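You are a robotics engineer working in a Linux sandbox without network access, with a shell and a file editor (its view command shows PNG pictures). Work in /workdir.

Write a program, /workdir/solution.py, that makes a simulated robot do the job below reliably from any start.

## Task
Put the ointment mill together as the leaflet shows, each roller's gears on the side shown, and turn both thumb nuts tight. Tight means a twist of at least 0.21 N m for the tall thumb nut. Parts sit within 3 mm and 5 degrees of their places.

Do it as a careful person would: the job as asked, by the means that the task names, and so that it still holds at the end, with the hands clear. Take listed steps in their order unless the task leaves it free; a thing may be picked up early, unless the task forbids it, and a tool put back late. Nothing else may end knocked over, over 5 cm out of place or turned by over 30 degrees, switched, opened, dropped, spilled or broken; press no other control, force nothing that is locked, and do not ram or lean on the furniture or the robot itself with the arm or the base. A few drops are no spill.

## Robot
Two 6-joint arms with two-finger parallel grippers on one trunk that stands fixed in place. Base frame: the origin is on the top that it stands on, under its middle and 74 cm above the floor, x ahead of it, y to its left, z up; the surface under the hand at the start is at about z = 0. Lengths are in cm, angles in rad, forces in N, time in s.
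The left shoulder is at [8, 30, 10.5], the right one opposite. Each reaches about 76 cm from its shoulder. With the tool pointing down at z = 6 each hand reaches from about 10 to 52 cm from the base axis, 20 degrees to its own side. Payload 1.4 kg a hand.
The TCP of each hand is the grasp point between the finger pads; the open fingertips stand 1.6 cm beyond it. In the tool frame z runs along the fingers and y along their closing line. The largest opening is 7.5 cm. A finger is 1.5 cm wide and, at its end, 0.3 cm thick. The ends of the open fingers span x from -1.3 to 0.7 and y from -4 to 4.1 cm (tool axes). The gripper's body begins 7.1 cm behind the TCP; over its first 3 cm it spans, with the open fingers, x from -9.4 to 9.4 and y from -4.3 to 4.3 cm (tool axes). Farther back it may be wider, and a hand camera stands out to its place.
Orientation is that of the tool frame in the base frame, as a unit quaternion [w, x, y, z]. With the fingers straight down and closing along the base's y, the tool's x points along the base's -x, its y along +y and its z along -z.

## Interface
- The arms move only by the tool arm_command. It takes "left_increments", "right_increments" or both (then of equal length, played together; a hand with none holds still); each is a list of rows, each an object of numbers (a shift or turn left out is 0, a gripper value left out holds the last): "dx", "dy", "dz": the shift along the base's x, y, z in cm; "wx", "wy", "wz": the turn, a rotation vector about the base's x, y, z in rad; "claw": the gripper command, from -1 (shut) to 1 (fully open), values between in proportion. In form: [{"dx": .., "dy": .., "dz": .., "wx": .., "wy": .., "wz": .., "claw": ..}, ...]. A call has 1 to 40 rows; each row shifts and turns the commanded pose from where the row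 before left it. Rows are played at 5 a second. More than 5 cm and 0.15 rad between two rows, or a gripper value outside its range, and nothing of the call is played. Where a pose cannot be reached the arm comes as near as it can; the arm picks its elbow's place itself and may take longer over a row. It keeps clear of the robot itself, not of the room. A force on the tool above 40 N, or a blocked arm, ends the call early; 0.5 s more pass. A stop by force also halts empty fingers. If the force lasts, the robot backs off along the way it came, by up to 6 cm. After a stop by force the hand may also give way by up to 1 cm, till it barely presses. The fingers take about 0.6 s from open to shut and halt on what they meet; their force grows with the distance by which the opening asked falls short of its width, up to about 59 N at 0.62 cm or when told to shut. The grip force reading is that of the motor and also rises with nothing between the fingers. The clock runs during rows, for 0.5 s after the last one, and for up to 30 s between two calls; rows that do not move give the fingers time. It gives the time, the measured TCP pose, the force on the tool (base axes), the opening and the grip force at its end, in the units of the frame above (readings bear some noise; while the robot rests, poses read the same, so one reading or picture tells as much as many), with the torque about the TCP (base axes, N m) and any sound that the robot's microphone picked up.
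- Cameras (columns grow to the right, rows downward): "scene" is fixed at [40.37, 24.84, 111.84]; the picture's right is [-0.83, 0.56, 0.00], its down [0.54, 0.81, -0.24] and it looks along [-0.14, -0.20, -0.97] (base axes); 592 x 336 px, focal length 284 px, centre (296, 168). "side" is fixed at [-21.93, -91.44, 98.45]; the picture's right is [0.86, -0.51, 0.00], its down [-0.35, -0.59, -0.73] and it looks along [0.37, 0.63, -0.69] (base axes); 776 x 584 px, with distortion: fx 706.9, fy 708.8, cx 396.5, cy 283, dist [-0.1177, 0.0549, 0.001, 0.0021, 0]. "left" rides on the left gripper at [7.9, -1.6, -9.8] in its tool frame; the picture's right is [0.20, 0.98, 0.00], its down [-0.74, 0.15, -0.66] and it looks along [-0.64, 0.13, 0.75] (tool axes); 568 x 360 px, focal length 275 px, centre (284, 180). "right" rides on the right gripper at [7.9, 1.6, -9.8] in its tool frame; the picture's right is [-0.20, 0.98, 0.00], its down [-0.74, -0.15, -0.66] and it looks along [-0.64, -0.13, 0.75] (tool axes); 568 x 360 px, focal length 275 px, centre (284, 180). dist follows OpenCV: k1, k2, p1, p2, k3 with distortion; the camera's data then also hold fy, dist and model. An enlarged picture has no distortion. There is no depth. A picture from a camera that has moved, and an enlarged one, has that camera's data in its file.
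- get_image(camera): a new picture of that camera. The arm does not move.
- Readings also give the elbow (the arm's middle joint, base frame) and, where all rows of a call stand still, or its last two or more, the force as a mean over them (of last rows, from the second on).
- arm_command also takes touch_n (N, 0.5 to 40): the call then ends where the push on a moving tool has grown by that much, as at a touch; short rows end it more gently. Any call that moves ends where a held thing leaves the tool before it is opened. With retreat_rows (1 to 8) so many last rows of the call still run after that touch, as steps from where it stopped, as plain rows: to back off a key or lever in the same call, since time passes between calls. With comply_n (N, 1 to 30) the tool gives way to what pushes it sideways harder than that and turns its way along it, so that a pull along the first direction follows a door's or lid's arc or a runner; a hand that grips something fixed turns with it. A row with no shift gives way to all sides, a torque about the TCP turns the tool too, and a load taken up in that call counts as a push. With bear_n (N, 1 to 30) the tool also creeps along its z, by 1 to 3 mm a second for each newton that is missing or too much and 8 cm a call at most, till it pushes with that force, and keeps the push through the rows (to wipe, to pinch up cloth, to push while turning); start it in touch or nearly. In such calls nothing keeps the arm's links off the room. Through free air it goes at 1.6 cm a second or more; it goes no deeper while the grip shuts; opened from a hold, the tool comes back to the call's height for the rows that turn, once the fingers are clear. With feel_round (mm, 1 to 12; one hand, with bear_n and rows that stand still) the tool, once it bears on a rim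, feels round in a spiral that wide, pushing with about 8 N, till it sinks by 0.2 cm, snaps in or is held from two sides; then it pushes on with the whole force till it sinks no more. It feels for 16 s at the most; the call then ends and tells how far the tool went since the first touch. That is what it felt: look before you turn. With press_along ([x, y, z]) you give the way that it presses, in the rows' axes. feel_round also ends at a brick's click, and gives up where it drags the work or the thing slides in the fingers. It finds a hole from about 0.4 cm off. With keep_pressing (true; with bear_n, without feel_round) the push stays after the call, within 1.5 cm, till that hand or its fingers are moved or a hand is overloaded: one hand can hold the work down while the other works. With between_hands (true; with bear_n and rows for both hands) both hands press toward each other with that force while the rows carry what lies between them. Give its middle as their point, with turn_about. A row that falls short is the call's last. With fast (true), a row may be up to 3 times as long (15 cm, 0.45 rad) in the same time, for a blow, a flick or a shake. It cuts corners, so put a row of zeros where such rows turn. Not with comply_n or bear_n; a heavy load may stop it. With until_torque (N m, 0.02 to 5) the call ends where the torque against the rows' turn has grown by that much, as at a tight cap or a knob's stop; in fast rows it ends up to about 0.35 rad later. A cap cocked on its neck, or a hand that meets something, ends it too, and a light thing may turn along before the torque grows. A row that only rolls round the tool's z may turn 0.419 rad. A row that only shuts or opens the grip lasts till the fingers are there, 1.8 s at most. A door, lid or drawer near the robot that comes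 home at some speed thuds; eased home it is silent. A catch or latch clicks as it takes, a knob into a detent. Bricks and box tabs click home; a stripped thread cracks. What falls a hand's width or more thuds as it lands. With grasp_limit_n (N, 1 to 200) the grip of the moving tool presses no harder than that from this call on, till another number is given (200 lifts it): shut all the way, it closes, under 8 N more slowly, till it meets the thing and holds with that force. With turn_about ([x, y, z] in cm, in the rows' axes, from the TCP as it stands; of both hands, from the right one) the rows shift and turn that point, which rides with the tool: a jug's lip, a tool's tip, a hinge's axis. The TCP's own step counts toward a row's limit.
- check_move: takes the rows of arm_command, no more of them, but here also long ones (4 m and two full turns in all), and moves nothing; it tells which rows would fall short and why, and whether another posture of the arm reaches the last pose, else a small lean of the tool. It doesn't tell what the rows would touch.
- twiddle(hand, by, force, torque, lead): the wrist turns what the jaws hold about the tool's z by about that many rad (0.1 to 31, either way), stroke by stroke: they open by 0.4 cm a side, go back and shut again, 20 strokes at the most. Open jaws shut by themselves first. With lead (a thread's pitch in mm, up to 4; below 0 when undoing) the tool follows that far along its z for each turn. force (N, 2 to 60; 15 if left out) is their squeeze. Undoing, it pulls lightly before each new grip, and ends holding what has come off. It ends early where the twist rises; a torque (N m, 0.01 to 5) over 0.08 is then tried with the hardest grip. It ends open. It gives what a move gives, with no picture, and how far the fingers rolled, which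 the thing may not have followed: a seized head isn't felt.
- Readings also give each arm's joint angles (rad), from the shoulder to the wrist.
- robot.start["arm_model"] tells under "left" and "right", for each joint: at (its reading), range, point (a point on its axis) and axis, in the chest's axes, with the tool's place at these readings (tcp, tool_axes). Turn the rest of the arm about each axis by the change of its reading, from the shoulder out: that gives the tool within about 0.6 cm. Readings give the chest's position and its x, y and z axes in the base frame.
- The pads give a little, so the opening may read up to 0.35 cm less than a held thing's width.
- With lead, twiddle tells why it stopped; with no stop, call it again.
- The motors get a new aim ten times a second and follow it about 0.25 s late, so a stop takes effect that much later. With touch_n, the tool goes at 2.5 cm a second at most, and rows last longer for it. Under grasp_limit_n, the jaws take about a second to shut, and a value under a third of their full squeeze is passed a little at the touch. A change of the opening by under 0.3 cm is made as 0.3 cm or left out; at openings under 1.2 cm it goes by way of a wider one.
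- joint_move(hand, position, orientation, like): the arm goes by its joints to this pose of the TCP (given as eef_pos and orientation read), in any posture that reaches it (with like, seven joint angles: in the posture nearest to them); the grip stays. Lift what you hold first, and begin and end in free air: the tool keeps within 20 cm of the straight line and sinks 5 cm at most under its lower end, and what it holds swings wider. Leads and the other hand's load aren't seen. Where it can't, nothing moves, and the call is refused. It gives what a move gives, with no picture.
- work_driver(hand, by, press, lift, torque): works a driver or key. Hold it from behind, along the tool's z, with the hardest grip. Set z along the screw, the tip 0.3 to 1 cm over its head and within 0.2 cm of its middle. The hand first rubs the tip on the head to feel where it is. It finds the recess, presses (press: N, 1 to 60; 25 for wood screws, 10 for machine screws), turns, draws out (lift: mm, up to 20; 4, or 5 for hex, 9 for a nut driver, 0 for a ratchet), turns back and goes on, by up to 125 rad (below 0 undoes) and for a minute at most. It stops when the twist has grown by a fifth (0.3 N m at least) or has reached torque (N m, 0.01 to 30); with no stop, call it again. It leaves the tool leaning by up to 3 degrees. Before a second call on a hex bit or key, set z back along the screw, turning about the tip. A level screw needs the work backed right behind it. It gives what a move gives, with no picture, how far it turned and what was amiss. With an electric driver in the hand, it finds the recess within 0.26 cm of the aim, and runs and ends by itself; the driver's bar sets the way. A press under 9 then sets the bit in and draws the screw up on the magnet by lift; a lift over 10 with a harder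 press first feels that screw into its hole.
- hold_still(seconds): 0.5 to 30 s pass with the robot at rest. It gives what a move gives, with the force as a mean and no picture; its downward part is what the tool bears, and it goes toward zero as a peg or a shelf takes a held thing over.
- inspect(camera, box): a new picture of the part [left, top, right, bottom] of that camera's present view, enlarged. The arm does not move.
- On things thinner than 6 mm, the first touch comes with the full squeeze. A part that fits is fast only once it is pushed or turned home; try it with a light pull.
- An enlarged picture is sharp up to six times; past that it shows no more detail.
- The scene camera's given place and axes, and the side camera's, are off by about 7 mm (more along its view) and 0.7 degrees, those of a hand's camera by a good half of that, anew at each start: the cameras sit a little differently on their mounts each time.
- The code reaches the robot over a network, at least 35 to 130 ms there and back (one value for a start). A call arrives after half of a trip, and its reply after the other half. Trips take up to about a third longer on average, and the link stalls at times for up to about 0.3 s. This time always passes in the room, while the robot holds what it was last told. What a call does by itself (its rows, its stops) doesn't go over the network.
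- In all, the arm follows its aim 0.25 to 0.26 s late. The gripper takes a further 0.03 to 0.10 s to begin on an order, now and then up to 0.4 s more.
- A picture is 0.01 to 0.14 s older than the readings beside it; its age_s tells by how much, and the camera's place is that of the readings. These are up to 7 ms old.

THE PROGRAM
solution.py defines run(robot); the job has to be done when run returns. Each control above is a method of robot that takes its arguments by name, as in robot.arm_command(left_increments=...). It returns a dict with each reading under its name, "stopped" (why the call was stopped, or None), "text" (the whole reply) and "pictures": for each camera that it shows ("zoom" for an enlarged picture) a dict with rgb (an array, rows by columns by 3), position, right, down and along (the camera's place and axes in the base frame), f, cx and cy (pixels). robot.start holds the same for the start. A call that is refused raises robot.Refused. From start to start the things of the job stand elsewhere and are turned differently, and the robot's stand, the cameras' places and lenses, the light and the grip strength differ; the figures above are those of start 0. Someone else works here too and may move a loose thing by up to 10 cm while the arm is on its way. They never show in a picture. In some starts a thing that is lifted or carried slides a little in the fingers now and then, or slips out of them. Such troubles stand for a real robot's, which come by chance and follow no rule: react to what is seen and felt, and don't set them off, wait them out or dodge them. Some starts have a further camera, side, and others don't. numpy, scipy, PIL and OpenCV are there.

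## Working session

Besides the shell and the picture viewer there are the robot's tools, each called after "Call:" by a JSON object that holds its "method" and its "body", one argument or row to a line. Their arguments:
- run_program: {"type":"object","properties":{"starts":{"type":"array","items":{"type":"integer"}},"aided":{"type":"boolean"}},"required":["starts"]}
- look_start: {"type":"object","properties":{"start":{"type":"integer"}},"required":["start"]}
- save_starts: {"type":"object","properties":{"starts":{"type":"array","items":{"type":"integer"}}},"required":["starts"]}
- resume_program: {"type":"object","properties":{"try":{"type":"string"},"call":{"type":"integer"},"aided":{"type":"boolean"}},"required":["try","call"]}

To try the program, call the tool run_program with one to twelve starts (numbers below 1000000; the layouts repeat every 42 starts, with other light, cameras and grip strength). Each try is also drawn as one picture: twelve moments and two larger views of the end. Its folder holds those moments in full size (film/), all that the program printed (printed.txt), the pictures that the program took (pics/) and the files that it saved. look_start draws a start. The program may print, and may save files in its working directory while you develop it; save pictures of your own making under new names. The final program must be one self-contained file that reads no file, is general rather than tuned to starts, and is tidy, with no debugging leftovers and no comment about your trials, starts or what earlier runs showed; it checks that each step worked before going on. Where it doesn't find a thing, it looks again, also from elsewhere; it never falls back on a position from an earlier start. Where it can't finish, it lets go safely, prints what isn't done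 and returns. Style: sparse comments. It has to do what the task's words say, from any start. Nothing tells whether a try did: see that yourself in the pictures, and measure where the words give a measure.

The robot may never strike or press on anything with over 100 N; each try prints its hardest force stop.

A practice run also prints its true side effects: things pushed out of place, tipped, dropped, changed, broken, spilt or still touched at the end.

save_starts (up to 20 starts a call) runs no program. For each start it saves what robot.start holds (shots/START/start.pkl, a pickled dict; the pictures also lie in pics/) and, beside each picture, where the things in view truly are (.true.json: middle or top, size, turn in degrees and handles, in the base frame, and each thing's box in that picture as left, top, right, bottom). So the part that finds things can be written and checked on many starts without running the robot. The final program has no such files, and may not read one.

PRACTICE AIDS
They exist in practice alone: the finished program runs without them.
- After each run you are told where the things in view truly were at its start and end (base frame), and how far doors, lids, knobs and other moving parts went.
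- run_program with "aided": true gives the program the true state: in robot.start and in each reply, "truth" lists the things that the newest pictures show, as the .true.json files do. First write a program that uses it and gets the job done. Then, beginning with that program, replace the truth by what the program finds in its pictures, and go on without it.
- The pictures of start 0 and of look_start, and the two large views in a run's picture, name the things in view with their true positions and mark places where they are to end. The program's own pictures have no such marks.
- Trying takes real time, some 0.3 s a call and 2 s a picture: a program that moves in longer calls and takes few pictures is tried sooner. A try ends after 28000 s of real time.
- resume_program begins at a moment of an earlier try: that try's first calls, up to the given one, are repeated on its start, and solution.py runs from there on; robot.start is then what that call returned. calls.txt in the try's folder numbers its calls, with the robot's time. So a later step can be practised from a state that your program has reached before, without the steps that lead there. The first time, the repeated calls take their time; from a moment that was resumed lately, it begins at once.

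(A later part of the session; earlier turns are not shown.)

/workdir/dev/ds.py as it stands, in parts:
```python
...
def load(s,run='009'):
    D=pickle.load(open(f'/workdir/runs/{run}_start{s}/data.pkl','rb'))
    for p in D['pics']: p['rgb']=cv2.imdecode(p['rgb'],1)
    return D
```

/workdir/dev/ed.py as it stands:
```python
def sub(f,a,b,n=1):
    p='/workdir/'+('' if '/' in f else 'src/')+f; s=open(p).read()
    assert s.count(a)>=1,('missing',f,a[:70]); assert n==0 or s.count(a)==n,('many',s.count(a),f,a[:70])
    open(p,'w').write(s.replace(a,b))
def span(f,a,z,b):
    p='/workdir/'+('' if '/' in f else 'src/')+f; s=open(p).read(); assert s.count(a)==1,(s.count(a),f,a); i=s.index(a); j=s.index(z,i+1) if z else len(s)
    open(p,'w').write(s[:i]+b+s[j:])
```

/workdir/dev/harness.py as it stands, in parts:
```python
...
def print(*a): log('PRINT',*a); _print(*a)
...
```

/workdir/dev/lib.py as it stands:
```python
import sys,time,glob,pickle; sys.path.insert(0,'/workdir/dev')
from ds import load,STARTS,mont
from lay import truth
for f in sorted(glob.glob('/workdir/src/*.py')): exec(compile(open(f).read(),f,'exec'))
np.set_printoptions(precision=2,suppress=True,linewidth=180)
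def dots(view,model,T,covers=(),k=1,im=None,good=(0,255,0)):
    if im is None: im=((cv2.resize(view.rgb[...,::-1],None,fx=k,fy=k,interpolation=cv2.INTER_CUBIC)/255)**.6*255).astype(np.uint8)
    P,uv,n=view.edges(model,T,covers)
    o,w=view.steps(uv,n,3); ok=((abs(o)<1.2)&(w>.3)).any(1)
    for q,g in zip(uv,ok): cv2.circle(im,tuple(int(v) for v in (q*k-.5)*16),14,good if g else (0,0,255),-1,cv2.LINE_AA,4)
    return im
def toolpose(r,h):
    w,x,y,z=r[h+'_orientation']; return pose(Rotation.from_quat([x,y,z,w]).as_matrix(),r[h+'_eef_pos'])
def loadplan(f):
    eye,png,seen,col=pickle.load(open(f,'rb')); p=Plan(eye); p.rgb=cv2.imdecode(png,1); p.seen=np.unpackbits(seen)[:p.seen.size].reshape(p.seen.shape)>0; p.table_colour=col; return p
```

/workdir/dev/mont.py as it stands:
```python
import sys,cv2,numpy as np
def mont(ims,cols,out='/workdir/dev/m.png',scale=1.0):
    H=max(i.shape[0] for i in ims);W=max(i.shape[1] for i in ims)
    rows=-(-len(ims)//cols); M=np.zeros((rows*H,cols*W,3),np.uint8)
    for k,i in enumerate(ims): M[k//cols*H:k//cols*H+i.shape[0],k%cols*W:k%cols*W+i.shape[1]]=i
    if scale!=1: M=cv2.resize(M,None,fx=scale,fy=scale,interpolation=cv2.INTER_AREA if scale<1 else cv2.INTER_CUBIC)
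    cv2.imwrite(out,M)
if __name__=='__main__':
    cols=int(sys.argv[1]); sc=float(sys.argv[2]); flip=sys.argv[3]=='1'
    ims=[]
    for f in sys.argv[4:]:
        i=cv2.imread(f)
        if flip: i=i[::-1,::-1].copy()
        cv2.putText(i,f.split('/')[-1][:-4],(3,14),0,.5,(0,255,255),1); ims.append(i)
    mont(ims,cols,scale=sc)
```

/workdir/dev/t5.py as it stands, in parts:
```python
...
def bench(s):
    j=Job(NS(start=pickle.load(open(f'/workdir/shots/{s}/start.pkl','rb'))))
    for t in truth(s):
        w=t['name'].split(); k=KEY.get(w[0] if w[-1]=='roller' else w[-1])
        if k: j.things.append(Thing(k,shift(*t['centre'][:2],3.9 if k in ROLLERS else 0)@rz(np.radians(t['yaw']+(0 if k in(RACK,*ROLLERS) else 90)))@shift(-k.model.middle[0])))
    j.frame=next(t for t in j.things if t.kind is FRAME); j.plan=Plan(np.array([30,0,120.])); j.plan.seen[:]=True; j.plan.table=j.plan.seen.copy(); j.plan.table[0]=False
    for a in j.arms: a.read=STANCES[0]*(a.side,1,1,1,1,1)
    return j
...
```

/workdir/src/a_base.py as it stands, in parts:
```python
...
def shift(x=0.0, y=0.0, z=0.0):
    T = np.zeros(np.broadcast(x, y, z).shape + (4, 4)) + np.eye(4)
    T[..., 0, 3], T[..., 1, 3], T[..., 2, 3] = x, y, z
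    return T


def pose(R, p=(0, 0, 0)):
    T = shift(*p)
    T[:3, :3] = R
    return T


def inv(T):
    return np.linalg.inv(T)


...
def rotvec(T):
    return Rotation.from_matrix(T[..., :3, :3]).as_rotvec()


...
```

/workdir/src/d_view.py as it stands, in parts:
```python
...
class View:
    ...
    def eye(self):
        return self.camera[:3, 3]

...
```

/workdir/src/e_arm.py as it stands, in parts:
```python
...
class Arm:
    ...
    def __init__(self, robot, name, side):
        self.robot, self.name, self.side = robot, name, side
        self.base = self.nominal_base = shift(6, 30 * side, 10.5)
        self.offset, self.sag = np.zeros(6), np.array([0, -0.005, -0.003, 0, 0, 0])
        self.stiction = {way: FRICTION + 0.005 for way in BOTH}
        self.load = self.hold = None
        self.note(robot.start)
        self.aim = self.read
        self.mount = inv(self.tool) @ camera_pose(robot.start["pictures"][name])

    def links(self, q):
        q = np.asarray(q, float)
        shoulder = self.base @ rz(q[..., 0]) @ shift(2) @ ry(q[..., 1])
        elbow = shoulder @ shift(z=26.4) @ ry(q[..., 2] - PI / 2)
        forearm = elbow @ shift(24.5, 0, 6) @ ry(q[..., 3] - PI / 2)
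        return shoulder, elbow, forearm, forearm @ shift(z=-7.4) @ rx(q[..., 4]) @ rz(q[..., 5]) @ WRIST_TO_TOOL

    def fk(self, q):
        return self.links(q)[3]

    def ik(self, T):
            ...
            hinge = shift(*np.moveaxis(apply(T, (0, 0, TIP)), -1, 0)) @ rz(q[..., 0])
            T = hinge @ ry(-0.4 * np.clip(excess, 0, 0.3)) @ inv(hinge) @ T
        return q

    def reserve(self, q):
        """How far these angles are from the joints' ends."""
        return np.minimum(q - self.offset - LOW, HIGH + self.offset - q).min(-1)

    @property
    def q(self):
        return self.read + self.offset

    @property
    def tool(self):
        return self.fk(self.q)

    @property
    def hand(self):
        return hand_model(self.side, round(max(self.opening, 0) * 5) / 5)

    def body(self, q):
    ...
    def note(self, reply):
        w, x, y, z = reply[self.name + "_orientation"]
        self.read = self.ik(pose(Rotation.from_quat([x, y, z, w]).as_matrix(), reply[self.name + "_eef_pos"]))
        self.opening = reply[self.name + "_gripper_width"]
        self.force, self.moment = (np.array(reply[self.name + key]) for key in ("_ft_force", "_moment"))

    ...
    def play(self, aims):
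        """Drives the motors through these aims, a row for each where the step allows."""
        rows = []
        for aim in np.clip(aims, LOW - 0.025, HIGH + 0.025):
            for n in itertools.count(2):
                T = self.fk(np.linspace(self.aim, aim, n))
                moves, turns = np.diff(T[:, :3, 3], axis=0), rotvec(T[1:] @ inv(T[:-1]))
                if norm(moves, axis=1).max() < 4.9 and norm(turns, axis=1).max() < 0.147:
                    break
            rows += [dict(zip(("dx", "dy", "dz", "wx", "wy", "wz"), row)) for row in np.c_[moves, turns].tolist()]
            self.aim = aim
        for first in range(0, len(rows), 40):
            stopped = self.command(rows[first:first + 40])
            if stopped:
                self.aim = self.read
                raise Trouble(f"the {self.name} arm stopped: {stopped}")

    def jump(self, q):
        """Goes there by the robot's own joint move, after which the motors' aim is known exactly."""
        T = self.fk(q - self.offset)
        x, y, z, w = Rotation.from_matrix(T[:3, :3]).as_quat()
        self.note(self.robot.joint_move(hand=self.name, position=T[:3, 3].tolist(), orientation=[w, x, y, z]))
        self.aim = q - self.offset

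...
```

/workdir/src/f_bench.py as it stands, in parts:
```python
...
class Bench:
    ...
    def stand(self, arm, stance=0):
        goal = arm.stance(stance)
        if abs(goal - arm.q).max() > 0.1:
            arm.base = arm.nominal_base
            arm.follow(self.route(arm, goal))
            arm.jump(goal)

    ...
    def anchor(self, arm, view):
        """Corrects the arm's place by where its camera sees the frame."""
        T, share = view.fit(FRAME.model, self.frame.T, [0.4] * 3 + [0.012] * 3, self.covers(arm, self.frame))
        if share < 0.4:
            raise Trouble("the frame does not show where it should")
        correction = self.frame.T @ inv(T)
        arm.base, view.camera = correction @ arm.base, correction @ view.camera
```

Call:
{"method": "run_program", "body": {
  "starts": [0,3,6,13],
  "aided": true
}}

```text
start 0: the program ran to its end; ended at 329 s after 187 calls; force stops 0; side effects: none; picture: runs/016_start0/film.png
truly, at the start (base frame, cm): drip pan middle [16.4, -15.5, 0.9], turned -34.0 degrees; outlet chute middle [37.1, -18.9, 3.3], turned -88.0 degrees; feed hopper middle [23.8, -33.2, 1.9], turned -1.0 degrees; bearing bar middle [20.6, -42.8, 1.8], turned -80.0 degrees; bearing bar middle [47.3, -28.2, 1.8], turned -123.0 degrees; red geared roller middle [33.9, 33.5, 3.9], turned -19.0 degrees; yellow geared roller middle [35.5, 40.9, 3.9], turned -19.0 degrees; green geared roller middle [30.6, 26.7, 3.9], turned -19.0 degrees; tall thumb nut middle [50.8, 27.9, 1.5], turned -26.0 degrees; tall thumb nut middle [61.8, 36.4, 1.5], turned -127.0 degrees; roller draining rack middle [33.9, 36.1, 2.3], turned -19.0 degrees; ointment mill frame middle [30.4, 5.0, 7.2], turned -90.0 degrees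; leaflet middle [65.1, 9.1, 13.3], turned -89.0 degrees; batch label box middle [69.9, -53.0, 2.5], turned -102.0 degrees
truly, at the end (base frame, cm): drip pan middle [29.7, 5.2, 4.2], turned 90.0 degrees; outlet chute middle [37.1, -18.9, 3.3], turned -88.0 degrees; feed hopper middle [23.8, -33.2, 1.9], turned -1.0 degrees; bearing bar middle [20.6, -42.8, 1.8], turned -80.0 degrees; bearing bar middle [47.3, -28.2, 1.8], turned -123.0 degrees; red geared roller middle [37.2, 4.3, 8.5], turned -90.0 degrees; yellow geared roller middle [35.5, 40.9, 3.9], turned -19.0 degrees; green geared roller middle [30.6, 26.7, 3.9], turned -19.0 degrees; tall thumb nut middle [50.8, 27.9, 1.5], turned -26.0 degrees; tall thumb nut middle [61.8, 36.4, 1.5], turned -127.0 degrees; ointment mill frame middle [30.4, 5.0, 7.2], turned -90.0 degrees; leaflet middle [65.1, 9.1, 13.3], turned -89.0 degrees; roller draining rack middle [33.8, 36.1, 2.3], turned -19.0 degrees
on.py", line 1261, in _f
    r=old(s,thing,*a,**k); log('MOVE',thing.kind.name,r[0].name,'grip',r[1][:3,3].round(1),r[1][:3,2],'from',thing.T[:3,3].round(1),'to',r[2][:3,3].round(1),r[3]); return r
  File "solution.py", line 1088, in next_move
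    raise Trouble(f"no hand can bring the {thing.kind.name} from where it lies")
<run_path>.Trouble: no hand can bring the yellow roller from where it lies

start 3: the program ran to its end; ended at 250 s after 142 calls; force stops 1, the hardest at 40 N; side effects: w mill pan is still touched; picture: runs/016_start3/film.png
truly, at the start (base frame, cm): drip pan middle [23.0, -22.4, 0.9], turned -48.0 degrees; outlet chute middle [48.6, -6.4, 3.3], turned -61.0 degrees; feed hopper middle [28.2, -44.2, 1.9], turned 114.0 degrees; bearing bar middle [42.0, -28.2, 1.8], turned 170.0 degrees; bearing bar middle [58.2, -29.4, 1.8], turned -118.0 degrees; red geared roller middle [37.9, 33.8, 3.9], turned -6.0 degrees; yellow geared roller middle [37.7, 41.4, 3.9], turned -6.0 degrees; green geared roller middle [36.2, 26.4, 3.9], turned -6.0 degrees; tall thumb nut middle [23.1, 23.5, 1.5], turned 34.0 degrees; tall thumb nut middle [57.4, 28.9, 1.5], turned -100.0 degrees; roller draining rack middle [37.2, 36.3, 2.3], turned -6.0 degrees; ointment mill frame middle [30.4, 5.0, 7.2], turned -90.0 degrees; leaflet middle [66.6, 1.9, 13.3], turned -91.0 degrees; batch label box middle [69.9, -53.0, 2.5], turned -102.0 degrees
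truly, at the end (base frame, cm): drip pan middle [31.1, 6.0, 11.5], turned 85.0 degrees; outlet chute middle [48.6, -6.4, 3.3], turned -61.0 degrees; feed hopper middle [28.2, -44.2, 1.9], turned 114.0 degrees; bearing bar middle [42.0, -28.2, 1.8], turned 170.0 degrees; bearing bar middle [58.2, -29.4, 1.8], turned -118.0 degrees; red geared roller middle [37.9, 33.8, 3.9], turned -6.0 degrees; yellow geared roller middle [37.7, 41.4, 3.9], turned -6.0 degrees; green geared roller middle [36.2, 26.4, 3.9], turned -6.0 degrees; tall thumb nut middle [23.1, 23.5, 1.5], turned 34.0 degrees; tall thumb nut middle [57.4, 28.9, 1.5], turned -100.0 degrees; ointment mill frame middle [30.4, 5.0, 7.2], turned -90.0 degrees; roller draining rack middle [37.2, 36.3, 2.3], turned -6.0 degrees; leaflet middle [66.6, 1.9, 13.3], turned -91.0 degrees
er(angles, np.eye(6)[1]))
    ~~~~~~~~~^^^^^^^^^^^^^^^^^^^^^^^^^^^^^^^^^^^^^^^^^^^^^^^^^^^^^^^
  File "solution.py", line 660, in play
    raise Trouble(f"the {self.name} arm stopped: {stopped}")
<run_path>.Trouble: the right arm stopped: stopped in row 7 (right hand): the force on the tool passed its limit at 40 N (the readings are from after the stop); the commanded pose is now the measured one

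start 6: the program ran to its end; ended at 183 s after 64 calls; force stops 0; side effects: none; picture: runs/016_start6/film.png
truly, at the start (base frame, cm): drip pan middle [23.1, -22.1, 0.9], turned -77.0 degrees; outlet chute middle [50.6, -30.8, 3.3], turned 112.0 degrees; feed hopper middle [15.7, -43.7, 1.9], turned 92.0 degrees; bearing bar middle [63.6, -31.2, 1.8], turned -47.0 degrees; bearing bar middle [41.2, -43.8, 1.8], turned 166.0 degrees; red geared roller middle [38.4, 23.3, 3.9], turned -1.0 degrees; yellow geared roller middle [37.6, 30.8, 3.9], turned -1.0 degrees; green geared roller middle [37.3, 15.8, 3.9], turned -1.0 degrees; tall thumb nut middle [50.2, 10.0, 1.5], turned 74.0 degrees; tall thumb nut middle [21.6, 23.5, 1.5], turned 58.0 degrees; roller draining rack middle [37.5, 25.7, 2.3], turned -1.0 degrees; leaflet middle [65.7, 5.1, 13.3], turned -90.0 degrees; ointment mill frame middle [30.4, -5.0, 7.2], turned -90.0 degrees; cream base tub middle [69.9, 55.0, 7.0], turned -78.0 degrees
truly, at the end (base frame, cm): drip pan middle [23.1, -22.1, 0.9], turned -77.0 degrees; outlet chute middle [50.6, -30.8, 3.3], turned 112.0 degrees; feed hopper middle [15.7, -43.7, 1.9], turned 92.0 degrees; bearing bar middle [63.6, -31.2, 1.8], turned -47.0 degrees; bearing bar middle [41.2, -43.8, 1.8], turned 166.0 degrees; red geared roller middle [38.4, 23.3, 3.9], turned -1.0 degrees; yellow geared roller middle [37.6, 30.8, 3.9], turned -1.0 degrees; green geared roller middle [37.3, 15.8, 3.9], turned -1.0 degrees; tall thumb nut middle [50.2, 10.0, 1.5], turned 74.0 degrees; tall thumb nut middle [21.6, 23.5, 1.5], turned 58.0 degrees; ointment mill frame middle [30.4, -5.0, 7.2], turned -90.0 degrees
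 674, in follow
    self.play([path[0] + 0.7 * lead[0], *(path[1:] + lead), path[-1] + lead[-1], path[-1]])
    ~~~~~~~~~^^^^^^^^^^^^^^^^^^^^^^^^^^^^^^^^^^^^^^^^^^^^^^^^^^^^^^^^^^^^^^^^^^^^^^^^^^^^^^
  File "solution.py", line 660, in play
    raise Trouble(f"the {self.name} arm stopped: {stopped}")
<run_path>.Trouble: the left arm stopped: left hand out of reach, approached as far as the arm can

start 13: the program ran to its end; ended at 301 s after 163 calls; force stops 1, the hardest at 40 N; side effects: none; picture: runs/016_start13/film.png
truly, at the start (base frame, cm): drip pan middle [38.5, -10.4, 0.9], turned 25.0 degrees; outlet chute middle [42.1, 23.7, 3.3], turned 79.0 degrees; feed hopper middle [21.5, -8.2, 1.9], turned -54.0 degrees; bearing bar middle [54.9, -21.5, 1.8], turned 99.0 degrees; bearing bar middle [23.7, -28.8, 1.8], turned 54.0 degrees; red geared roller middle [26.6, 30.9, 3.9], turned 3.0 degrees; yellow geared roller middle [25.4, 38.4, 3.9], turned 3.0 degrees; green geared roller middle [26.1, 23.4, 3.9], turned 3.0 degrees; tall thumb nut middle [24.9, 51.4, 1.5], turned 163.0 degrees; tall thumb nut middle [39.2, 51.0, 1.5], turned -61.0 degrees; roller draining rack middle [25.6, 33.3, 2.3], turned 3.0 degrees; ointment mill frame middle [25.4, 10.0, 7.2], turned -90.0 degrees; leaflet middle [61.0, 7.4, 13.3], turned -90.0 degrees; batch label box middle [64.9, -48.0, 2.5], turned -102.0 degrees
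truly, at the end (base frame, cm): drip pan middle [28.8, 10.0, 5.1], turned 91.0 degrees; outlet chute middle [42.1, 23.7, 3.3], turned 79.0 degrees; feed hopper middle [21.5, -8.2, 1.9], turned -54.0 degrees; bearing bar middle [54.9, -21.5, 1.8], turned 99.0 degrees; bearing bar middle [23.7, -28.8, 1.8], turned 54.0 degrees; red geared roller middle [26.6, 30.9, 3.9], turned 3.0 degrees; yellow geared roller middle [25.4, 38.4, 3.9], turned 3.0 degrees; green geared roller middle [26.1, 23.4, 3.9], turned 3.0 degrees; tall thumb nut middle [24.9, 51.4, 1.5], turned 163.0 degrees; tall thumb nut middle [39.2, 51.0, 1.5], turned -61.0 degrees; ointment mill frame middle [25.4, 10.0, 7.2], turned -90.0 degrees; roller draining rack middle [25.6, 33.3, 2.3], turned 3.0 degrees; leaflet middle [61.0, 7.4, 13.3], turned -90.0 degrees
74, in follow
    self.play([path[0] + 0.7 * lead[0], *(path[1:] + lead), path[-1] + lead[-1], path[-1]])
    ~~~~~~~~~^^^^^^^^^^^^^^^^^^^^^^^^^^^^^^^^^^^^^^^^^^^^^^^^^^^^^^^^^^^^^^^^^^^^^^^^^^^^^^
  File "solution.py", line 660, in play
    raise Trouble(f"the {self.name} arm stopped: {stopped}")
<run_path>.Trouble: the right arm stopped: right hand out of reach, approached as far as the arm can
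```

```bash
cd /workdir && sed -n '/CHECKPOINT 0/,$p' runs/016_start0/log.txt | cut -c1-170 | head -75
```

```text
148#60 CHECKPOINT 0 cpu 11
148#60 MOVE drip pan right grip [-6. 0.8 2.1] [-0. 0.5 -0.87] from [17.1 -15.7 0. ] to [33.9 5.3 2.6] True
159#62 follow r 22 [19.9 -10.6 6.8] err [-0.14 -0.14 -0.1 ] [2 -1 5 3 2 -5] w 7.5
161#63 claw (1.75,) 1.74 [-0. -0.01 -0. ]
162#65 fit v16 drip pan q88 n106 [0.32 0.26 -0.06] [-4 -5 35]
162#65 fit v16 drip pan q85 n107 [0.29 -0.04 -0.3 ] [-9 9 21]
164#66 follow r 3 [20.4 -10.2 4.9] err [-0.16 0.21 -0.05] [3 6 -5 1 9 -5] w 1.74
165#68 fit v17 drip pan q89 n112 [0.19 0.1 -0.12] [-10 -4 -8]
165#68 fit v17 drip pan q85 n110 [0.02 -0.05 -0.06] [-11 2 -11]
167#69 follow r 4 [21.4 -10.7 2.1] err [-0.07 -0.02 0.08] [-5 -7 1 1 10 6] w 1.74
168#71 fit v18 drip pan q85 n106 [0.02 -0.01 -0.05] [-6 2 -5]
168#71 fit v18 drip pan q85 n106 [0.02 -0.01 -0.04] [-5 0 -4]
175#76 trim {} [-0.16 0.05 0.31] -> [-0.1 0.04 0.15] 5
176#77 claw (0,) 0.25 [0.08 0.01 0.07]
179#78 follow r 6 [21.7 -10.5 6.4] err [0.16 0.15 -0.1 ] [-2 2 2 -12 -1 2] w 0.25
180#80 fit v19 drip pan q84 n83 [-0.02 -0.03 0.04] [1 5 -8]
180#80 fit v19 drip pan q80 n88 [0.17 -0.34 -0.61] [43 44 4]
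180#80 load [-13.9 -20.47 4.23] TRUE [-13.8 -20.2 5.3] yaw -34 tilt 0 mine-true [-0. -0.3 -0.1] myaw -123 frame [30.4, 5.0] -90 F [0. 1. -0.]
187#81 follow r 21 [27.6 5.8 17.6] err [-0.27 -0.22 -0.05] [1 -4 5 8 1 -8] w 0.25
189#83 fit v20 frame q74 n137 [-0.14 0.07 0.4 ] [-1 -5 1]
189#83 fit v20 drip pan q77 n82 [-0.06 -0.16 0.15] [-19 8 3]
189#83 fit v20 drip pan q79 n86 [0.03 -0.07 -0.43] [-113 8 -1]
189#83 load [2.21 -0.53 14.46] TRUE [2. -0.5 16.5] yaw 90 tilt 2 mine-true [0.2 0.1 -1.1] myaw -0 frame [30.4, 5.0] -90 F [0. 1. 1.]
191#84 follow r 4 [27.3 5.5 15.5] err [-0.48 -0.35 0.71] [11 -18 -8 27 -17 -7] w 0.25
192#86 fit v21 frame q71 n157 [-0.14 0.19 0.14] [11 -2 -2]
192#86 fit v21 drip pan q78 n87 [0.02 -0.11 0.12] [-15 -16 -8]
192#86 fit v21 drip pan q77 n87 [0.02 -0.11 0.12] [-15 -16 -8]
192#86 load [2.02 -0.6 12.69] TRUE [1.8 -0.7 14.4] yaw 90 tilt 5 mine-true [0.2 0.1 -0.7] myaw -0 frame [30.4, 5.0] -90 F [-2. -3. -2.]
194#87 follow r 2 [27.4 5.7 15. ] err [-0.46 -0.18 0.28] [10 -11 0 14 -13 -11] w 0.25
195#89 fit v22 frame q73 n155 [-0.11 0.16 0.1 ] [10 7 -2]
195#89 fit v22 drip pan q71 n85 [-0.01 -0.04 0.02] [0 -1 -1]
195#89 fit v22 drip pan q69 n86 [-0.01 -0.03 0.02] [1 -2 0]
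195#89 load [1.91 -0.38 12.23] TRUE [1.8 -0.4 13.9] yaw 91 tilt 5 mine-true [0.1 0. -0.7] myaw 0 frame [30.4, 5.0] -90 F [1. 2. 0.]
197#90 follow r 1 [27.4 6. 15.1] err [-0.47 0.06 0.43] [10 -12 0 5 -2 -11] w 0.25
198#92 fit v23 frame q73 n138 [-0.03 0.19 0.06] [6 10 -3]
198#92 fit v23 drip pan q67 n86 [0. -0.02 -0.01] [-2 2 -1]
198#92 fit v23 drip pan q75 n83 [-0.03 -0.04 0.13] [19 -1 4]
198#92 load [1.81 -0.11 12.52] TRUE [1.8 -0.1 14. ] yaw 91 tilt 6 mine-true [0. -0. -0.5] myaw 1 frame [30.4, 5.0] -90 F [2. 2. 1.]
200#93 follow r 1 [27.4 6.1 15.1] err [-0.51 0.01 0.51] [3 -11 -3 10 15 -11] w 0.25
201#95 fit v24 frame q71 n143 [-0.08 0.19 0.09] [7 6 0]
201#95 fit v24 drip pan q78 n83 [-0.01 -0.01 0.01] [2 3 0]
201#95 fit v24 drip pan q77 n83 [-0. -0.01 0.01] [2 2 0]
201#95 load [1.8 -0.15 12.36] TRUE [1.8 -0.1 13.8] yaw 91 tilt 6 mine-true [0. -0. -0.5] myaw 0 frame [30.4, 5.0] -90 F [-0. -0. -1.]
203#96 follow r 1 [27.5 6.3 15.3] err [-0.41 0.28 0.74] [3 -6 -16 10 18 -16] w 0.25
204#98 fit v25 frame q66 n137 [-0.2 -0.03 0.38] [7 -5 1]
204#98 fit v25 drip pan q77 n83 [-0. 0.01 -0.01] [0 1 1]
204#98 fit v25 drip pan q76 n83 [-0. 0.01 -0.01] [0 0 1]
204#98 load [2.07 0.38 12.22] TRUE [1.9 0.2 14. ] yaw 90 tilt 6 mine-true [0.2 0.2 -0.8] myaw 0 frame [30.4, 5.0] -90 F [-0. -1. -1.]
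206#99 follow r 1 [27.3 6.3 15.1] err [-0.6 0.26 0.57] [5 -6 -10 8 20 -24] w 0.25
207#101 fit v26 frame q73 n136 [-0.23 0.19 0.15] [5 8 -3]
207#101 fit v26 drip pan q77 n83 [-0. -0.01 0.01] [1 0 -1]
207#101 fit v26 drip pan q77 n83 [-0. -0.01 0.01] [1 0 -1]
207#101 load [1.82 0.1 12.28] TRUE [1.8 0.1 13.8] yaw 90 tilt 6 mine-true [0. 0. -0.5] myaw 0 frame [30.4, 5.0] -90 F [2. 1. -2.]
208#102 follow r 1 [27.2 6.3 15.1] err [-0.66 0.28 0.56] [4 -7 -8 6 23 -34] w 0.25
210#103 dip 2.0 [-0.35 0.2 -0.85]
211#105 fit v27 frame q54 n117 [-0.21 0.01 0.2 ] [14 5 -2]
211#105 fit v27 drip pan q79 n83 [-0.01 0. 0. ] [1 1 2]
211#105 fit v27 drip pan q74 n83 [-0.01 -0.02 0.02] [-1 -1 0]
211#105 load [1.26 0.33 11.08] TRUE [1.3 0.1 12.6] yaw 88 tilt 7 mine-true [0. 0.3 -0.5] myaw -2 frame [30.4, 5.0] -90 F [-1. -4. -3.]
215#106 follow r 9 [26.5 6.1 7.8] err [-1.35 0.03 0.73] [7 -34 23 -3 38 -48] w 0.25
216#108 fit v28 frame q83 n166 [-0.13 0.2 0.11] [10 11 6]
216#108 fit v28 drip pan q85 n36 [0.02 -0.01 0.05] [1 -4 -4]
216#108 fit v28 drip pan q85 n36 [0.02 -0.01 0.05] [1 -4 -4]
216#108 load [1.01 -0.2 4.92] TRUE [1. -0.2 6.3] yaw 90 tilt 7 mine-true [0. -0. -0.4] myaw -1 frame [30.4, 5.0] -90 F [0. -0. -2.]
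218#109 follow r 2 [26.6 6.2 8. ] err [-1.22 0.17 0.98] [5 -35 18 -5 39 -54] w 0.25
219#111 fit v29 frame q81 n237 [-0.15 0.24 0.07] [9 13 7]
219#111 fit v29 drip pan q82 n34 [-0.01 -0.01 -0.05] [6 10 0]
219#111 fit v29 drip pan q79 n34 [-0.01 0.01 -0.07] [8 11 1]
219#111 load [1.09 -0.08 5.11] TRUE [1.1 0. 6.6] yaw 89 tilt 7 mine-true [0. -0.1 -0.5] myaw -1 frame [30.4, 5.0] -90 F [0. 1. -1.]
221#112 follow r 2 [26.4 6.4 8.3] err [-1.48 0.35 1.22] [2 -36 13 -2 64 -54] w 0.25
222#114 fit v30 frame q52 n254 [-0.2 -0.11 0.1 ] [11 20 -6]
222#114 fit v30 drip pan q83 n32 [0.01 -0.03 0.05] [-9 -8 -3]
222#114 fit v30 drip pan q74 n35 [-0. 0.01 0.02] [41 42 9]
222#114 load [0.92 0.48 5.32] TRUE [0.9 0.2 6.7] yaw 90 tilt 8 mine-true [0.1 0.3 -0.4] myaw -0 frame [30.4, 5.0] -90 F [0. -0. -2.]
224#115 follow r 3 [26.6 6.5 8.4] err [-1.27 0.36 1.35] [-4 -34 10 -5 66 -67] w 0.25
```

```bash
cd /workdir && sed -n '/CHECKPOINT 0/,$p' runs/016_start0/log.txt | cut -c1-170 | tail -n +76 | grep -v "fit v.* drip"; cd runs/016_start0; python3 ../../dev/mont.py 3 0.7 0 v016.jpg v018.jpg v019.jpg v020.jpg v021.jpg v026.jpg v027.jpg v028.jpg v030.jpg
```

```text
226#117 fit v31 frame q68 n253 [-0.22 0.06 0.11] [10 16 -3]
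226#117 load [1.06 0.25 5.38] TRUE [1.1 0.1 6.8] yaw 89 tilt 9 mine-true [0. 0.1 -0.4] myaw -1 frame [30.4, 5.0] -90 F [3. 3. 1.]
228#118 follow r 3 [26.3 6.4 8.4] err [-1.59 0.28 1.41] [-6 -36 10 2 80 -82] w 0.25
229#120 fit v32 frame q49 n251 [-0.25 -0.1 0.1 ] [7 12 1]
229#120 load [0.73 0.38 5.3 ] TRUE [0.7 0.1 6.7] yaw 89 tilt 9 mine-true [0.1 0.2 -0.4] myaw -1 frame [30.4, 5.0] -90 F [3. 4. 0.]
231#121 follow r 3 [25.8 6.4 8.7] err [-2.07 0.24 1.68] [-7 -47 17 4 102 -85] w 0.25
232#123 fit v33 frame q83 n268 [-0.17 0.21 0.1 ] [7 11 10]
232#123 load [0.12 0.09 5.44] TRUE [0.1 0.2 6.8] yaw 89 tilt 11 mine-true [0.1 -0.2 -0.4] myaw -1 frame [30.4, 5.0] -90 F [2. 3. -1.]
234#124 follow r 4 [25.1 6.3 8.9] err [-2.73 0.21 1.86] [-7 -55 24 7 131 -97] w 0.25
236#125 dip 3.28 [-1.53 -0.01 -0.04]
238#127 fit v34 frame q93 n246 [-0.15 0.12 0.04] [4 11 7]
238#127 load [-2.58 0.22 4.86] TRUE [-2.4 0.2 6.2] yaw 87 tilt 17 mine-true [0. -0.1 -0.4] myaw -2 frame [30.4, 5.0] -90 F [2. 0. 4.]
242#128 follow r 12 [25.1 6.3 7.4] err [-2.75 0.15 2.53] [-11 -69 20 21 136 -84] w 0.25
243#130 fit v35 frame q83 n141 [-0.08 0.21 0.09] [9 11 9]
243#130 load [-0.7 0.08 4.06] TRUE [-0.6 0.1 5.5] yaw 89 tilt 12 mine-true [0. -0.1 -0.5] myaw -0 frame [30.4, 5.0] -90 F [-2. -5. 1.]
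245#131 KEY right hand out of reach, approached as far as the arm can row 1 (row 1: the arm can't take that pose from this posture; short by 0.0 cm and 0.052 rad)
245#131 claw (1.75,) 1.76 [-0.1 0.1 0.13]
248#132 follow r 7 [23.7 5.9 14.6] err [-2.31 1.38 2.59] [3 -5 -51 25 133 -102] w 1.76
249#134 fit v36 frame q91 n376 [0.05 0.11 0.03] [5 6 6]
249#134 CHECK drip pan [-0.7 -0.13 3.82] TRUE [-0.7 0.2 4.2] yaw 90 tilt 3 mine-true [0.1 -0.4 0.6] myaw -3 frame [30.4, 5.0] -90
250#135 CHECKPOINT 1 cpu 17
250#135 MOVE red roller left grip [-0.3 0. 0.8] [0.34 -0. -0.94] from [34. 34.1 3.9] to [38.3 5.3 8.2] True
262#137 follow r 40 [-5.2 -53.4 25.1] err [-0.49 0.56 -0.11] [-35 23 -25 39 11 -11] w 1.76
269#139 follow l 28 [32.9 34.5 9.6] err [0.04 0.06 -0.1 ] [3 0 5 -7 -2 -5] w 7.5
271#140 claw (5.8500000000000005,) 5.9 [-0. 0.11 0.03]
272#142 fit v37 red roller q67 n141 [-0.73 0.4 -0.44] [-1 -3 -40]
272#142 fit v37 red roller q55 n173 [0.46 0.01 -0.5 ] [1 3 -38]
274#143 follow l 3 [32.4 35. 7.3] err [-0.08 0.19 0.06] [6 -3 0 2 2 -6] w 5.9
275#145 fit v38 red roller q68 n156 [-0.06 -0. -0.05] [2 3 4]
275#145 fit v38 red roller q68 n156 [-0.06 -0. -0.05] [2 3 4]
278#146 follow l 4 [32.9 34.7 4.4] err [0.05 0.09 0.04] [4 -2 1 -3 -4 -5] w 5.9
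279#148 fit v39 red roller q58 n172 [0.02 -0.13 0.01] [1 3 -5]
279#148 fit v39 red roller q58 n172 [-0. -0.13 0.03] [1 3 -5]
282#150 trim {} [0.01 0.22 0.17] -> [0. -0.04 -0.07] 2
283#151 claw (0,) 4.03 [0.02 0.05 -0. ]
285#152 follow l 6 [31.9 34.3 7.7] err [-1.11 -0.19 -0.99] [-3 6 29 12 8 2] w 4.03
286#154 fit v40 red roller q59 n158 [-0.01 -0.04 0.11] [-6 -10 -3]
286#154 fit v40 red roller q54 n155 [0.1 -0.05 0.06] [-13 -12 -6]
286#154 load [0.63 28.88 7.04] TRUE [2.3 28.3 7.3] yaw -19 tilt 16 mine-true [-1. 0.3 -0.3] myaw -20 frame [30.4, 5.0] -90 F [-1. -0. -7.]
292#155 follow l 18 [37. 6.3 16.1] err [-1.11 0.7 -1.3 ] [-2 4 29 32 -4 4] w 4.03
293#157 fit v41 frame q86 n168 [0.07 0.09 -0.03] [-1 9 -1]
293#157 fit v41 red roller q53 n161 [-0.01 0.06 -0.04] [6 2 10]
293#157 fit v41 red roller q48 n149 [0.14 0.64 -0.98] [131 -9 27]
293#157 load [5.38 0.71 15.49] TRUE [5.4 -0.6 15.6] yaw -89 tilt 4 mine-true [0. 0.4 -0.2] myaw -89 frame [30.4, 5.0] -90 F [-2. 2. -7.]
296#158 follow l 5 [37.7 6. 12.9] err [-0.47 0.45 -0.4 ] [6 1 6 23 -12 -1] w 4.03
297#160 fit v42 frame q82 n209 [0.04 0.21 0.07] [7 5 1]
297#160 fit v42 red roller q43 n159 [0.07 -0.12 -0.26] [21 1 6]
297#160 fit v42 red roller q55 n158 [0.01 0.15 0.01] [93 -8 14]
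297#160 load [6.14 0.43 12.25] TRUE [6.2 -0.9 12.3] yaw -88 tilt 7 mine-true [-0. 0.5 -0.1] myaw -89 frame [30.4, 5.0] -90 F [-1. 0. -3.]
299#161 follow l 3 [38.2 6.1 11.6] err [-0.01 0.66 -1.55] [12 44 -12 36 0 -15] w 4.03
300#163 fit v43 frame q84 n220 [0.04 0.16 0.1 ] [0 5 4]
300#163 fit v43 red roller q61 n139 [0.01 -0.15 -0.04] [-9 8 -2]
300#163 fit v43 red roller q61 n139 [0.01 -0.15 -0.04] [-9 8 -2]
300#163 load [6.61 0.33 10.93] TRUE [6.6 -0.8 11.1] yaw -89 tilt 3 mine-true [0. 0.3 -0.2] myaw -90 frame [30.4, 5.0] -90 F [4. -3. -3.]
302#164 follow l 3 [38.2 6.2 11.6] err [0.04 0.54 -1.68] [14 47 -10 29 -8 -13] w 4.03
303#166 fit v44 frame q86 n220 [0.04 0.19 0.06] [2 3 5]
303#166 fit v44 red roller q55 n141 [-0.01 0.06 0.02] [1 6 -1]
303#166 fit v44 red roller q55 n141 [-0.01 0.06 0.02] [1 6 -1]
303#166 load [6.65 0.4 10.87] TRUE [6.7 -0.8 11. ] yaw -89 tilt 3 mine-true [-0.1 0.3 -0.2] myaw -90 frame [30.4, 5.0] -90 F [3. -1. -5.]
306#167 follow l 3 [38.2 6.2 11.5] err [0.07 0.64 -1.68] [18 47 -10 32 -14 -16] w 4.03
307#169 fit v45 frame q83 n219 [0.07 0.23 0.06] [1 3 5]
307#169 fit v45 red roller q58 n140 [0.02 -0.03 -0.03] [-2 8 -1]
307#169 fit v45 red roller q56 n138 [-0.02 0.17 0.06] [9 -2 -1]
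307#169 load [6.67 0.36 10.83] TRUE [6.7 -0.8 11. ] yaw -89 tilt 3 mine-true [-0. 0.3 -0.2] myaw -90 frame [30.4, 5.0] -90 F [3. -4. -5.]
309#170 follow l 3 [38.2 6.2 11.6] err [0.1 0.62 -1.69] [21 49 -13 34 -20 -16] w 4.03
310#172 fit v46 frame q83 n221 [0.1 0.25 0.08] [1 1 7]
310#172 fit v46 red roller q60 n140 [0. 0. -0.01] [-1 4 0]
310#172 fit v46 red roller q56 n143 [0.11 -0.37 -0.12] [-10 8 -8]
310#172 load [6.67 0.34 10.81] TRUE [6.7 -0.8 11. ] yaw -89 tilt 3 mine-true [-0. 0.3 -0.2] myaw -90 frame [30.4, 5.0] -90 F [3. -4. -4.]
312#173 follow l 3 [38.3 6.3 11.6] err [0.14 0.66 -1.67] [27 49 -13 34 -31 -18] w 4.03
313#175 fit v47 frame q83 n222 [0.12 0.27 0.06] [3 2 8]
313#175 fit v47 red roller q56 n141 [-0.02 0.06 0.01] [2 5 4]
313#175 fit v47 red roller q54 n137 [-0.03 0.16 0.07] [9 -6 0]
313#175 load [6.65 0.42 10.87] TRUE [6.7 -0.8 11.1] yaw -89 tilt 3 mine-true [-0. 0.4 -0.3] myaw -90 frame [30.4, 5.0] -90 F [4. -4. -3.]
315#176 follow l 3 [38.3 6.3 11.6] err [0.14 0.77 -1.62] [35 51 -19 43 -43 -17] w 4.03
317#177 dip -0.08 [0.05 0.11 -0.74]
318#179 fit v48 frame q78 n243 [0.14 0.37 0.04] [4 0 6]
318#179 fit v48 red roller q58 n136 [0.03 -0.17 -0.06] [-6 9 -4]
318#179 fit v48 red roller q58 n136 [0.03 -0.17 -0.06] [-6 9 -4]
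318#179 load [6.71 0.3 10.13] TRUE [6.7 -0.8 10.4] yaw -90 tilt 2 mine-true [0. 0.2 -0.3] myaw -91 frame [30.4, 5.0] -90 F [-5. -2. -7.]
321#180 follow l 6 [38.3 6.3 8.9] err [0.18 0.63 0.15] [42 16 -36 55 -65 -21] w 4.03
322#182 fit v49 frame q79 n288 [0.13 0.27 -0. ] [6 -5 7]
322#182 fit v49 red roller q51 n84 [0.04 -0.14 -0.04] [-3 7 1]
322#182 fit v49 red roller q41 n97 [-0.11 -0.07 0.27] [69 7 37]
322#182 load [6.75 0.17 8.12] TRUE [6.7 -0.8 8.5] yaw -90 tilt 3 mine-true [0.1 0.1 -0.4] myaw -90 frame [30.4, 5.0] -90 F [1. -3. 0.]
324#183 claw (5.8500000000000005,) 5.84 [0.66 1.06 0.03]
327#184 follow l 7 [38.2 10. 13.8] err [0.69 1.91 0.17] [58 17 -38 60 -14 -14] w 5.84
328#186 fit v50 frame q86 n461 [0.07 0.29 -0.03] [5 1 4]
328#186 fit v50 red roller q77 n134 [-0.04 0.1 0.21] [45 5 12]
328#186 CHECK red roller [6.7 0.26 8.37] TRUE [6.8 -0.7 8.5] yaw -90 tilt 15 mine-true [-0.1 0.1 -0.1] myaw -90 frame [30.4, 5.0] -90
329#187 CHECKPOINT 2 cpu 21
329#187 Traceback (most recent call last): File "solution.py", line 1297, in run try: main(r,b) ~~~~^^^^^ File "solution.py", line 1308, in main b.bring(seat); b.done+=1 
329#187 END cpu 21 rss 182
```

View /workdir/dev/m.png

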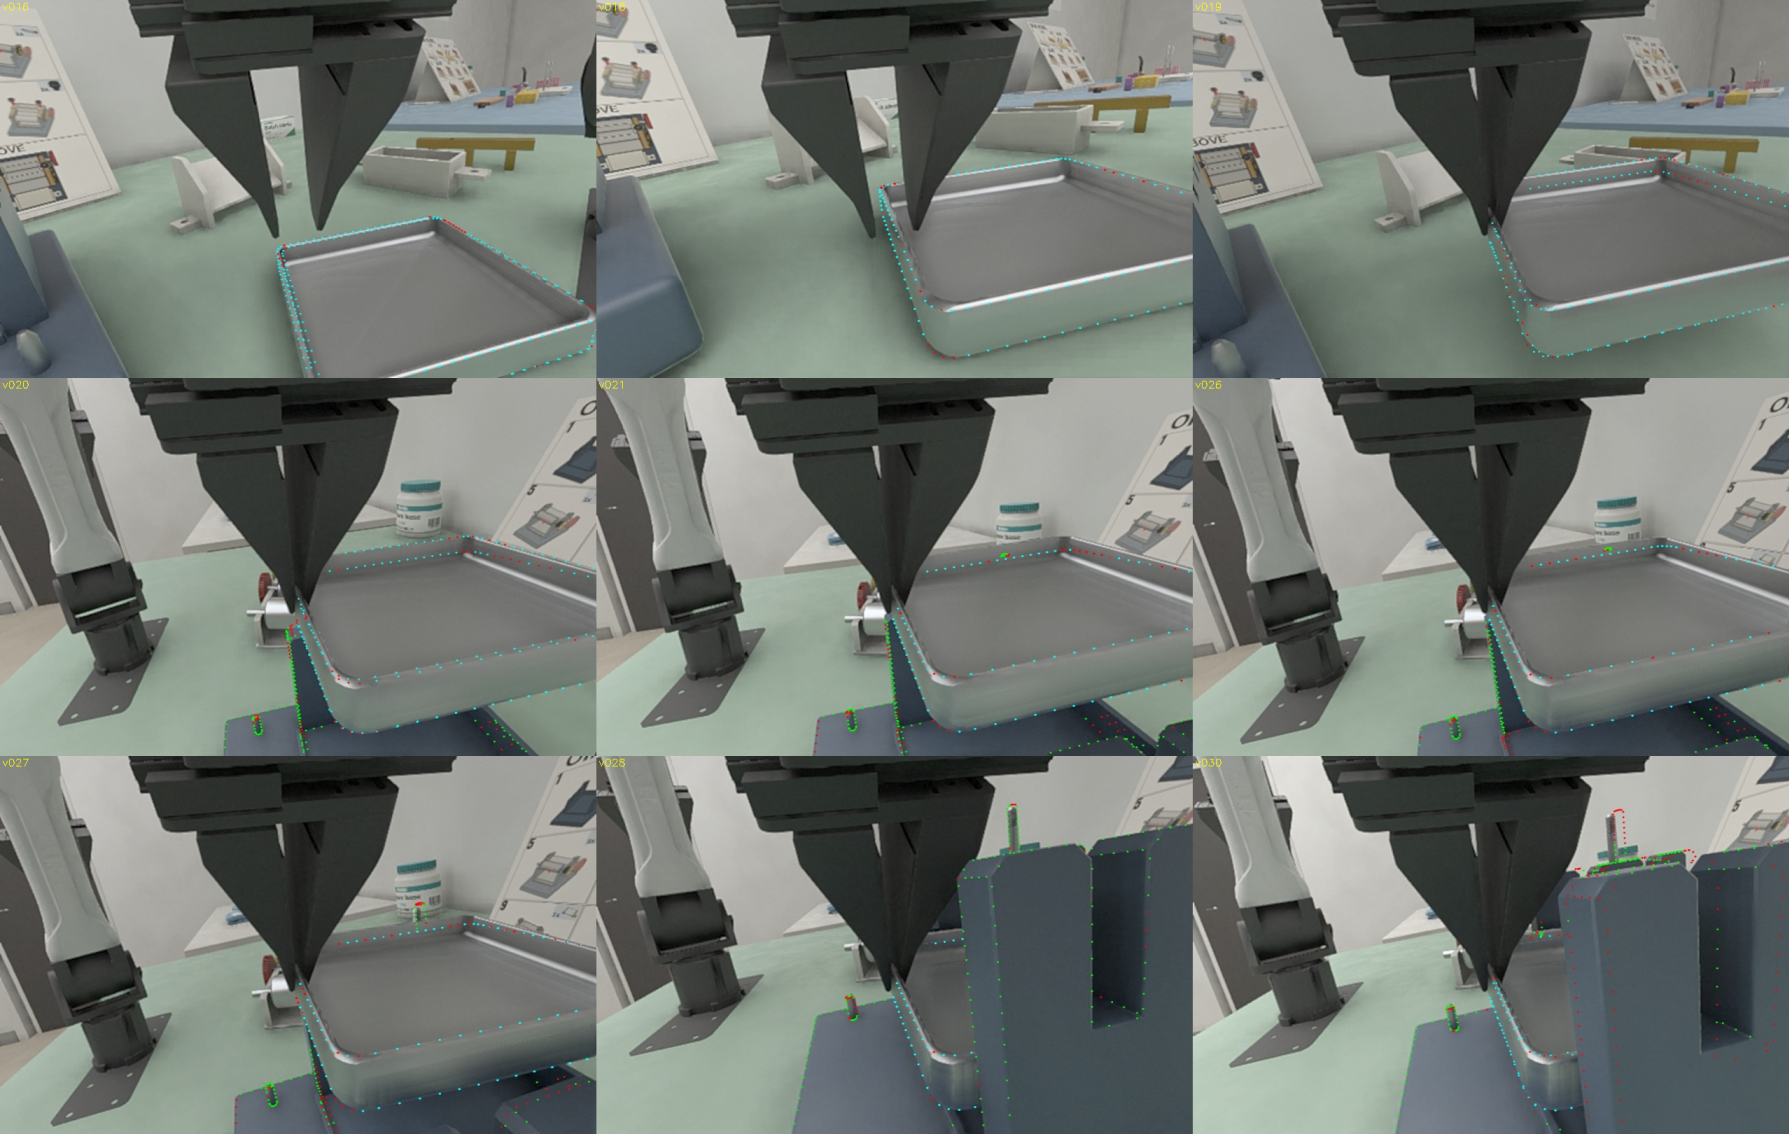

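```bash
cd /workdir && cat > /tmp/e.py <<'E'
exec(open('/workdir/dev/ed.py').read())
sub('e_arm.py','''        self.base = self.nominal_base = shift(6, 30 * side, 10.5)
''','''        self.correction = np.eye(4)
''')
sub('e_arm.py','''    def links(self, q):''','''    @property
    def base(self):
        return self.correction @ shift(6, 30 * self.side, 10.5)

    def links(self, q):''')
sub('e_arm.py','self.read = self.ik(pose(','self.read = self.ik(self.correction @ pose(')
sub('e_arm.py','T = self.fk(np.linspace(self.aim, aim, n))','T = inv(self.correction) @ self.fk(np.linspace(self.aim, aim, n))')
sub('e_arm.py','T = self.fk(q - self.offset)','T = inv(self.correction) @ self.fk(q - self.offset)')
sub('f_bench.py','arm.base = arm.nominal_base','arm.correction = np.eye(4)')
sub('f_bench.py','arm.base, view.camera = correction @ arm.base,','arm.correction, view.camera = correction @ arm.correction,')
E
python3 /tmp/e.py; cat > dev/t8.py <<'E'
__name__='x'
exec(open('/workdir/dev/t5.py').read())
j=bench(0); A={a.name:a for a in j.arms}
def jac(a,q):
    T=a.fk(q+np.vstack([np.zeros(6),np.eye(6)*1e-5])); return np.c_[(T[1:,:3,3]-T[0,:3,3])/100,rotvec(T[1:]@inv(T[0]))]/1e-5
X=[];Y=[]
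for f in sorted(glob.glob('/workdir/runs/01[46]*/wr.pkl')):
    for c,n,aim,read,F,M,l in pickle.load(open(f,'rb')):
        if l: break
        X.append(read-aim); Y.append(jac(A[n],read)@np.r_[F,M])
X=np.array(X);Y=np.array(Y); print(len(X))
for i in range(6): print(i,np.polyfit(X[:,i],Y[:,i],1),np.corrcoef(X[:,i],Y[:,i])[0,1].round(2),'sd',(X[:,i].std()*1e3).round(1),Y[:,i].std().round(3),'mean',(X[:,i].mean()*1e3).round(1))
for c,n,aim,read,F,M,l in pickle.load(open('/workdir/runs/016_start0/wr.pkl','rb')):
    if 278<c<293: print(c,(read-aim)*1e3,jac(A[n],read)@np.r_[F,M],jac(A[n],read)[:,2])
E
python3 dev/t8.py; grep -B6 "out of reach" runs/016_start6/log.txt | head -12 | cut -c1-250
```

```text
231
0 [ 1.17 -0.02] 0.26 sd 88.3 0.392 mean -3.8
1 [-1.19  0.03] -0.08 sd 28.1 0.442 mean -0.3
2 [24.2   0.05] 0.52 sd 20.9 0.97 mean 1.8
3 [-11.08   0.07] -0.28 sd 15.2 0.604 mean 1.6
4 [-0.01 -0.  ] -0.0 sd 48.7 0.175 mean 0.5
5 [ 0.16 -0.01] 0.19 sd 151.7 0.128 mean 6.0
280.3 [ 1.25 -1.56  3.82 -0.5  -3.16 -1.46] [-0.07  0.15  0.37  0.19 -0.02  0.06] [ 0.   -0.25 -0.27 -0.03 -0.01 -0.  ]
281.5 [-1.92  8.95  0.07  2.09  1.78  1.21] [-0.01 -0.04 -0.55 -0.49 -0.04  0.01] [ 0.   -0.25 -0.27 -0.03 -0.    0.  ]
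282.8 [-1.39  9.48 -0.38  1.49  3.52  0.48] [-0.05 -0.19 -0.63 -0.47  0.02 -0.03] [ 0.   -0.25 -0.27 -0.03 -0.    0.  ]
285.2 [-3.44 11.24 31.79 11.52  7.81  2.33] [-0.14  1.59  2.3   0.65 -0.04  0.05] [ 0.   -0.24 -0.27 -0.02 -0.    0.  ]
291.6 [-2.42  9.42 32.14 32.15 -4.14  4.3 ] [-0.01  2.25  2.55  1.06 -0.05  0.15] [ 0.   -0.36 -0.3  -0.05  0.02 -0.01]
154#58 calib [33. 1. 26. 69. -10. -28.] [0.69 0.1 0.28 0.34 3.7 3.56]
154#58 calib [13. 0. 15. 17. -6. -26.] [-0.27 0.18 -0.24 3.95 -4.25 -5.36]
154#58 frame[-0.8 0.4]1 leaflet[-0.9 0.1]0 rack[-1.1 0.5]0 red g[-1.2 0.4]0 yellow[-1.2 0.4]0 green[-1. 0.4]0 drip pan[-0.7 0.5]1 chute[-0.9 0.8]-0 hopper[53.6 -17.9]13 bearing bar[-1. 1.]1 bearing bar[-0.7 0.8]1 thumb nut[-1.1 0.3]32 thumb nut[-1.1 
156#59 CHECKPOINT 0 cpu 12
156#59 MOVE drip pan left grip [-6. -0.8 2.1] [-0. -0.5 -0.87] from [22.4 -21.6 -0. ] to [32. -4.5 2.6] True
170#61 follow r 46 [-4.2 -52.6 25. ] err [-0.28 -0.19 0.39] [-7 -2 -11 -7 2 7] w 7.5
183#64 KEY left hand out of reach, approached as far as the arm can row 10 (row 10: the arm would meet the other arm; short by 0.6 cm and 0.017 rad)
183#64 Traceback (most recent call last): File "solution.py", line 1297, in run try: main(r,b) ~~~~^^^^^ File "solution.py", line 1308, in main b.bring(seat); b.done+=1 ~~~~~~~^^^^^^ File "solution.py", line 1170, in bring self.pick(arm, thing, grip)
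```

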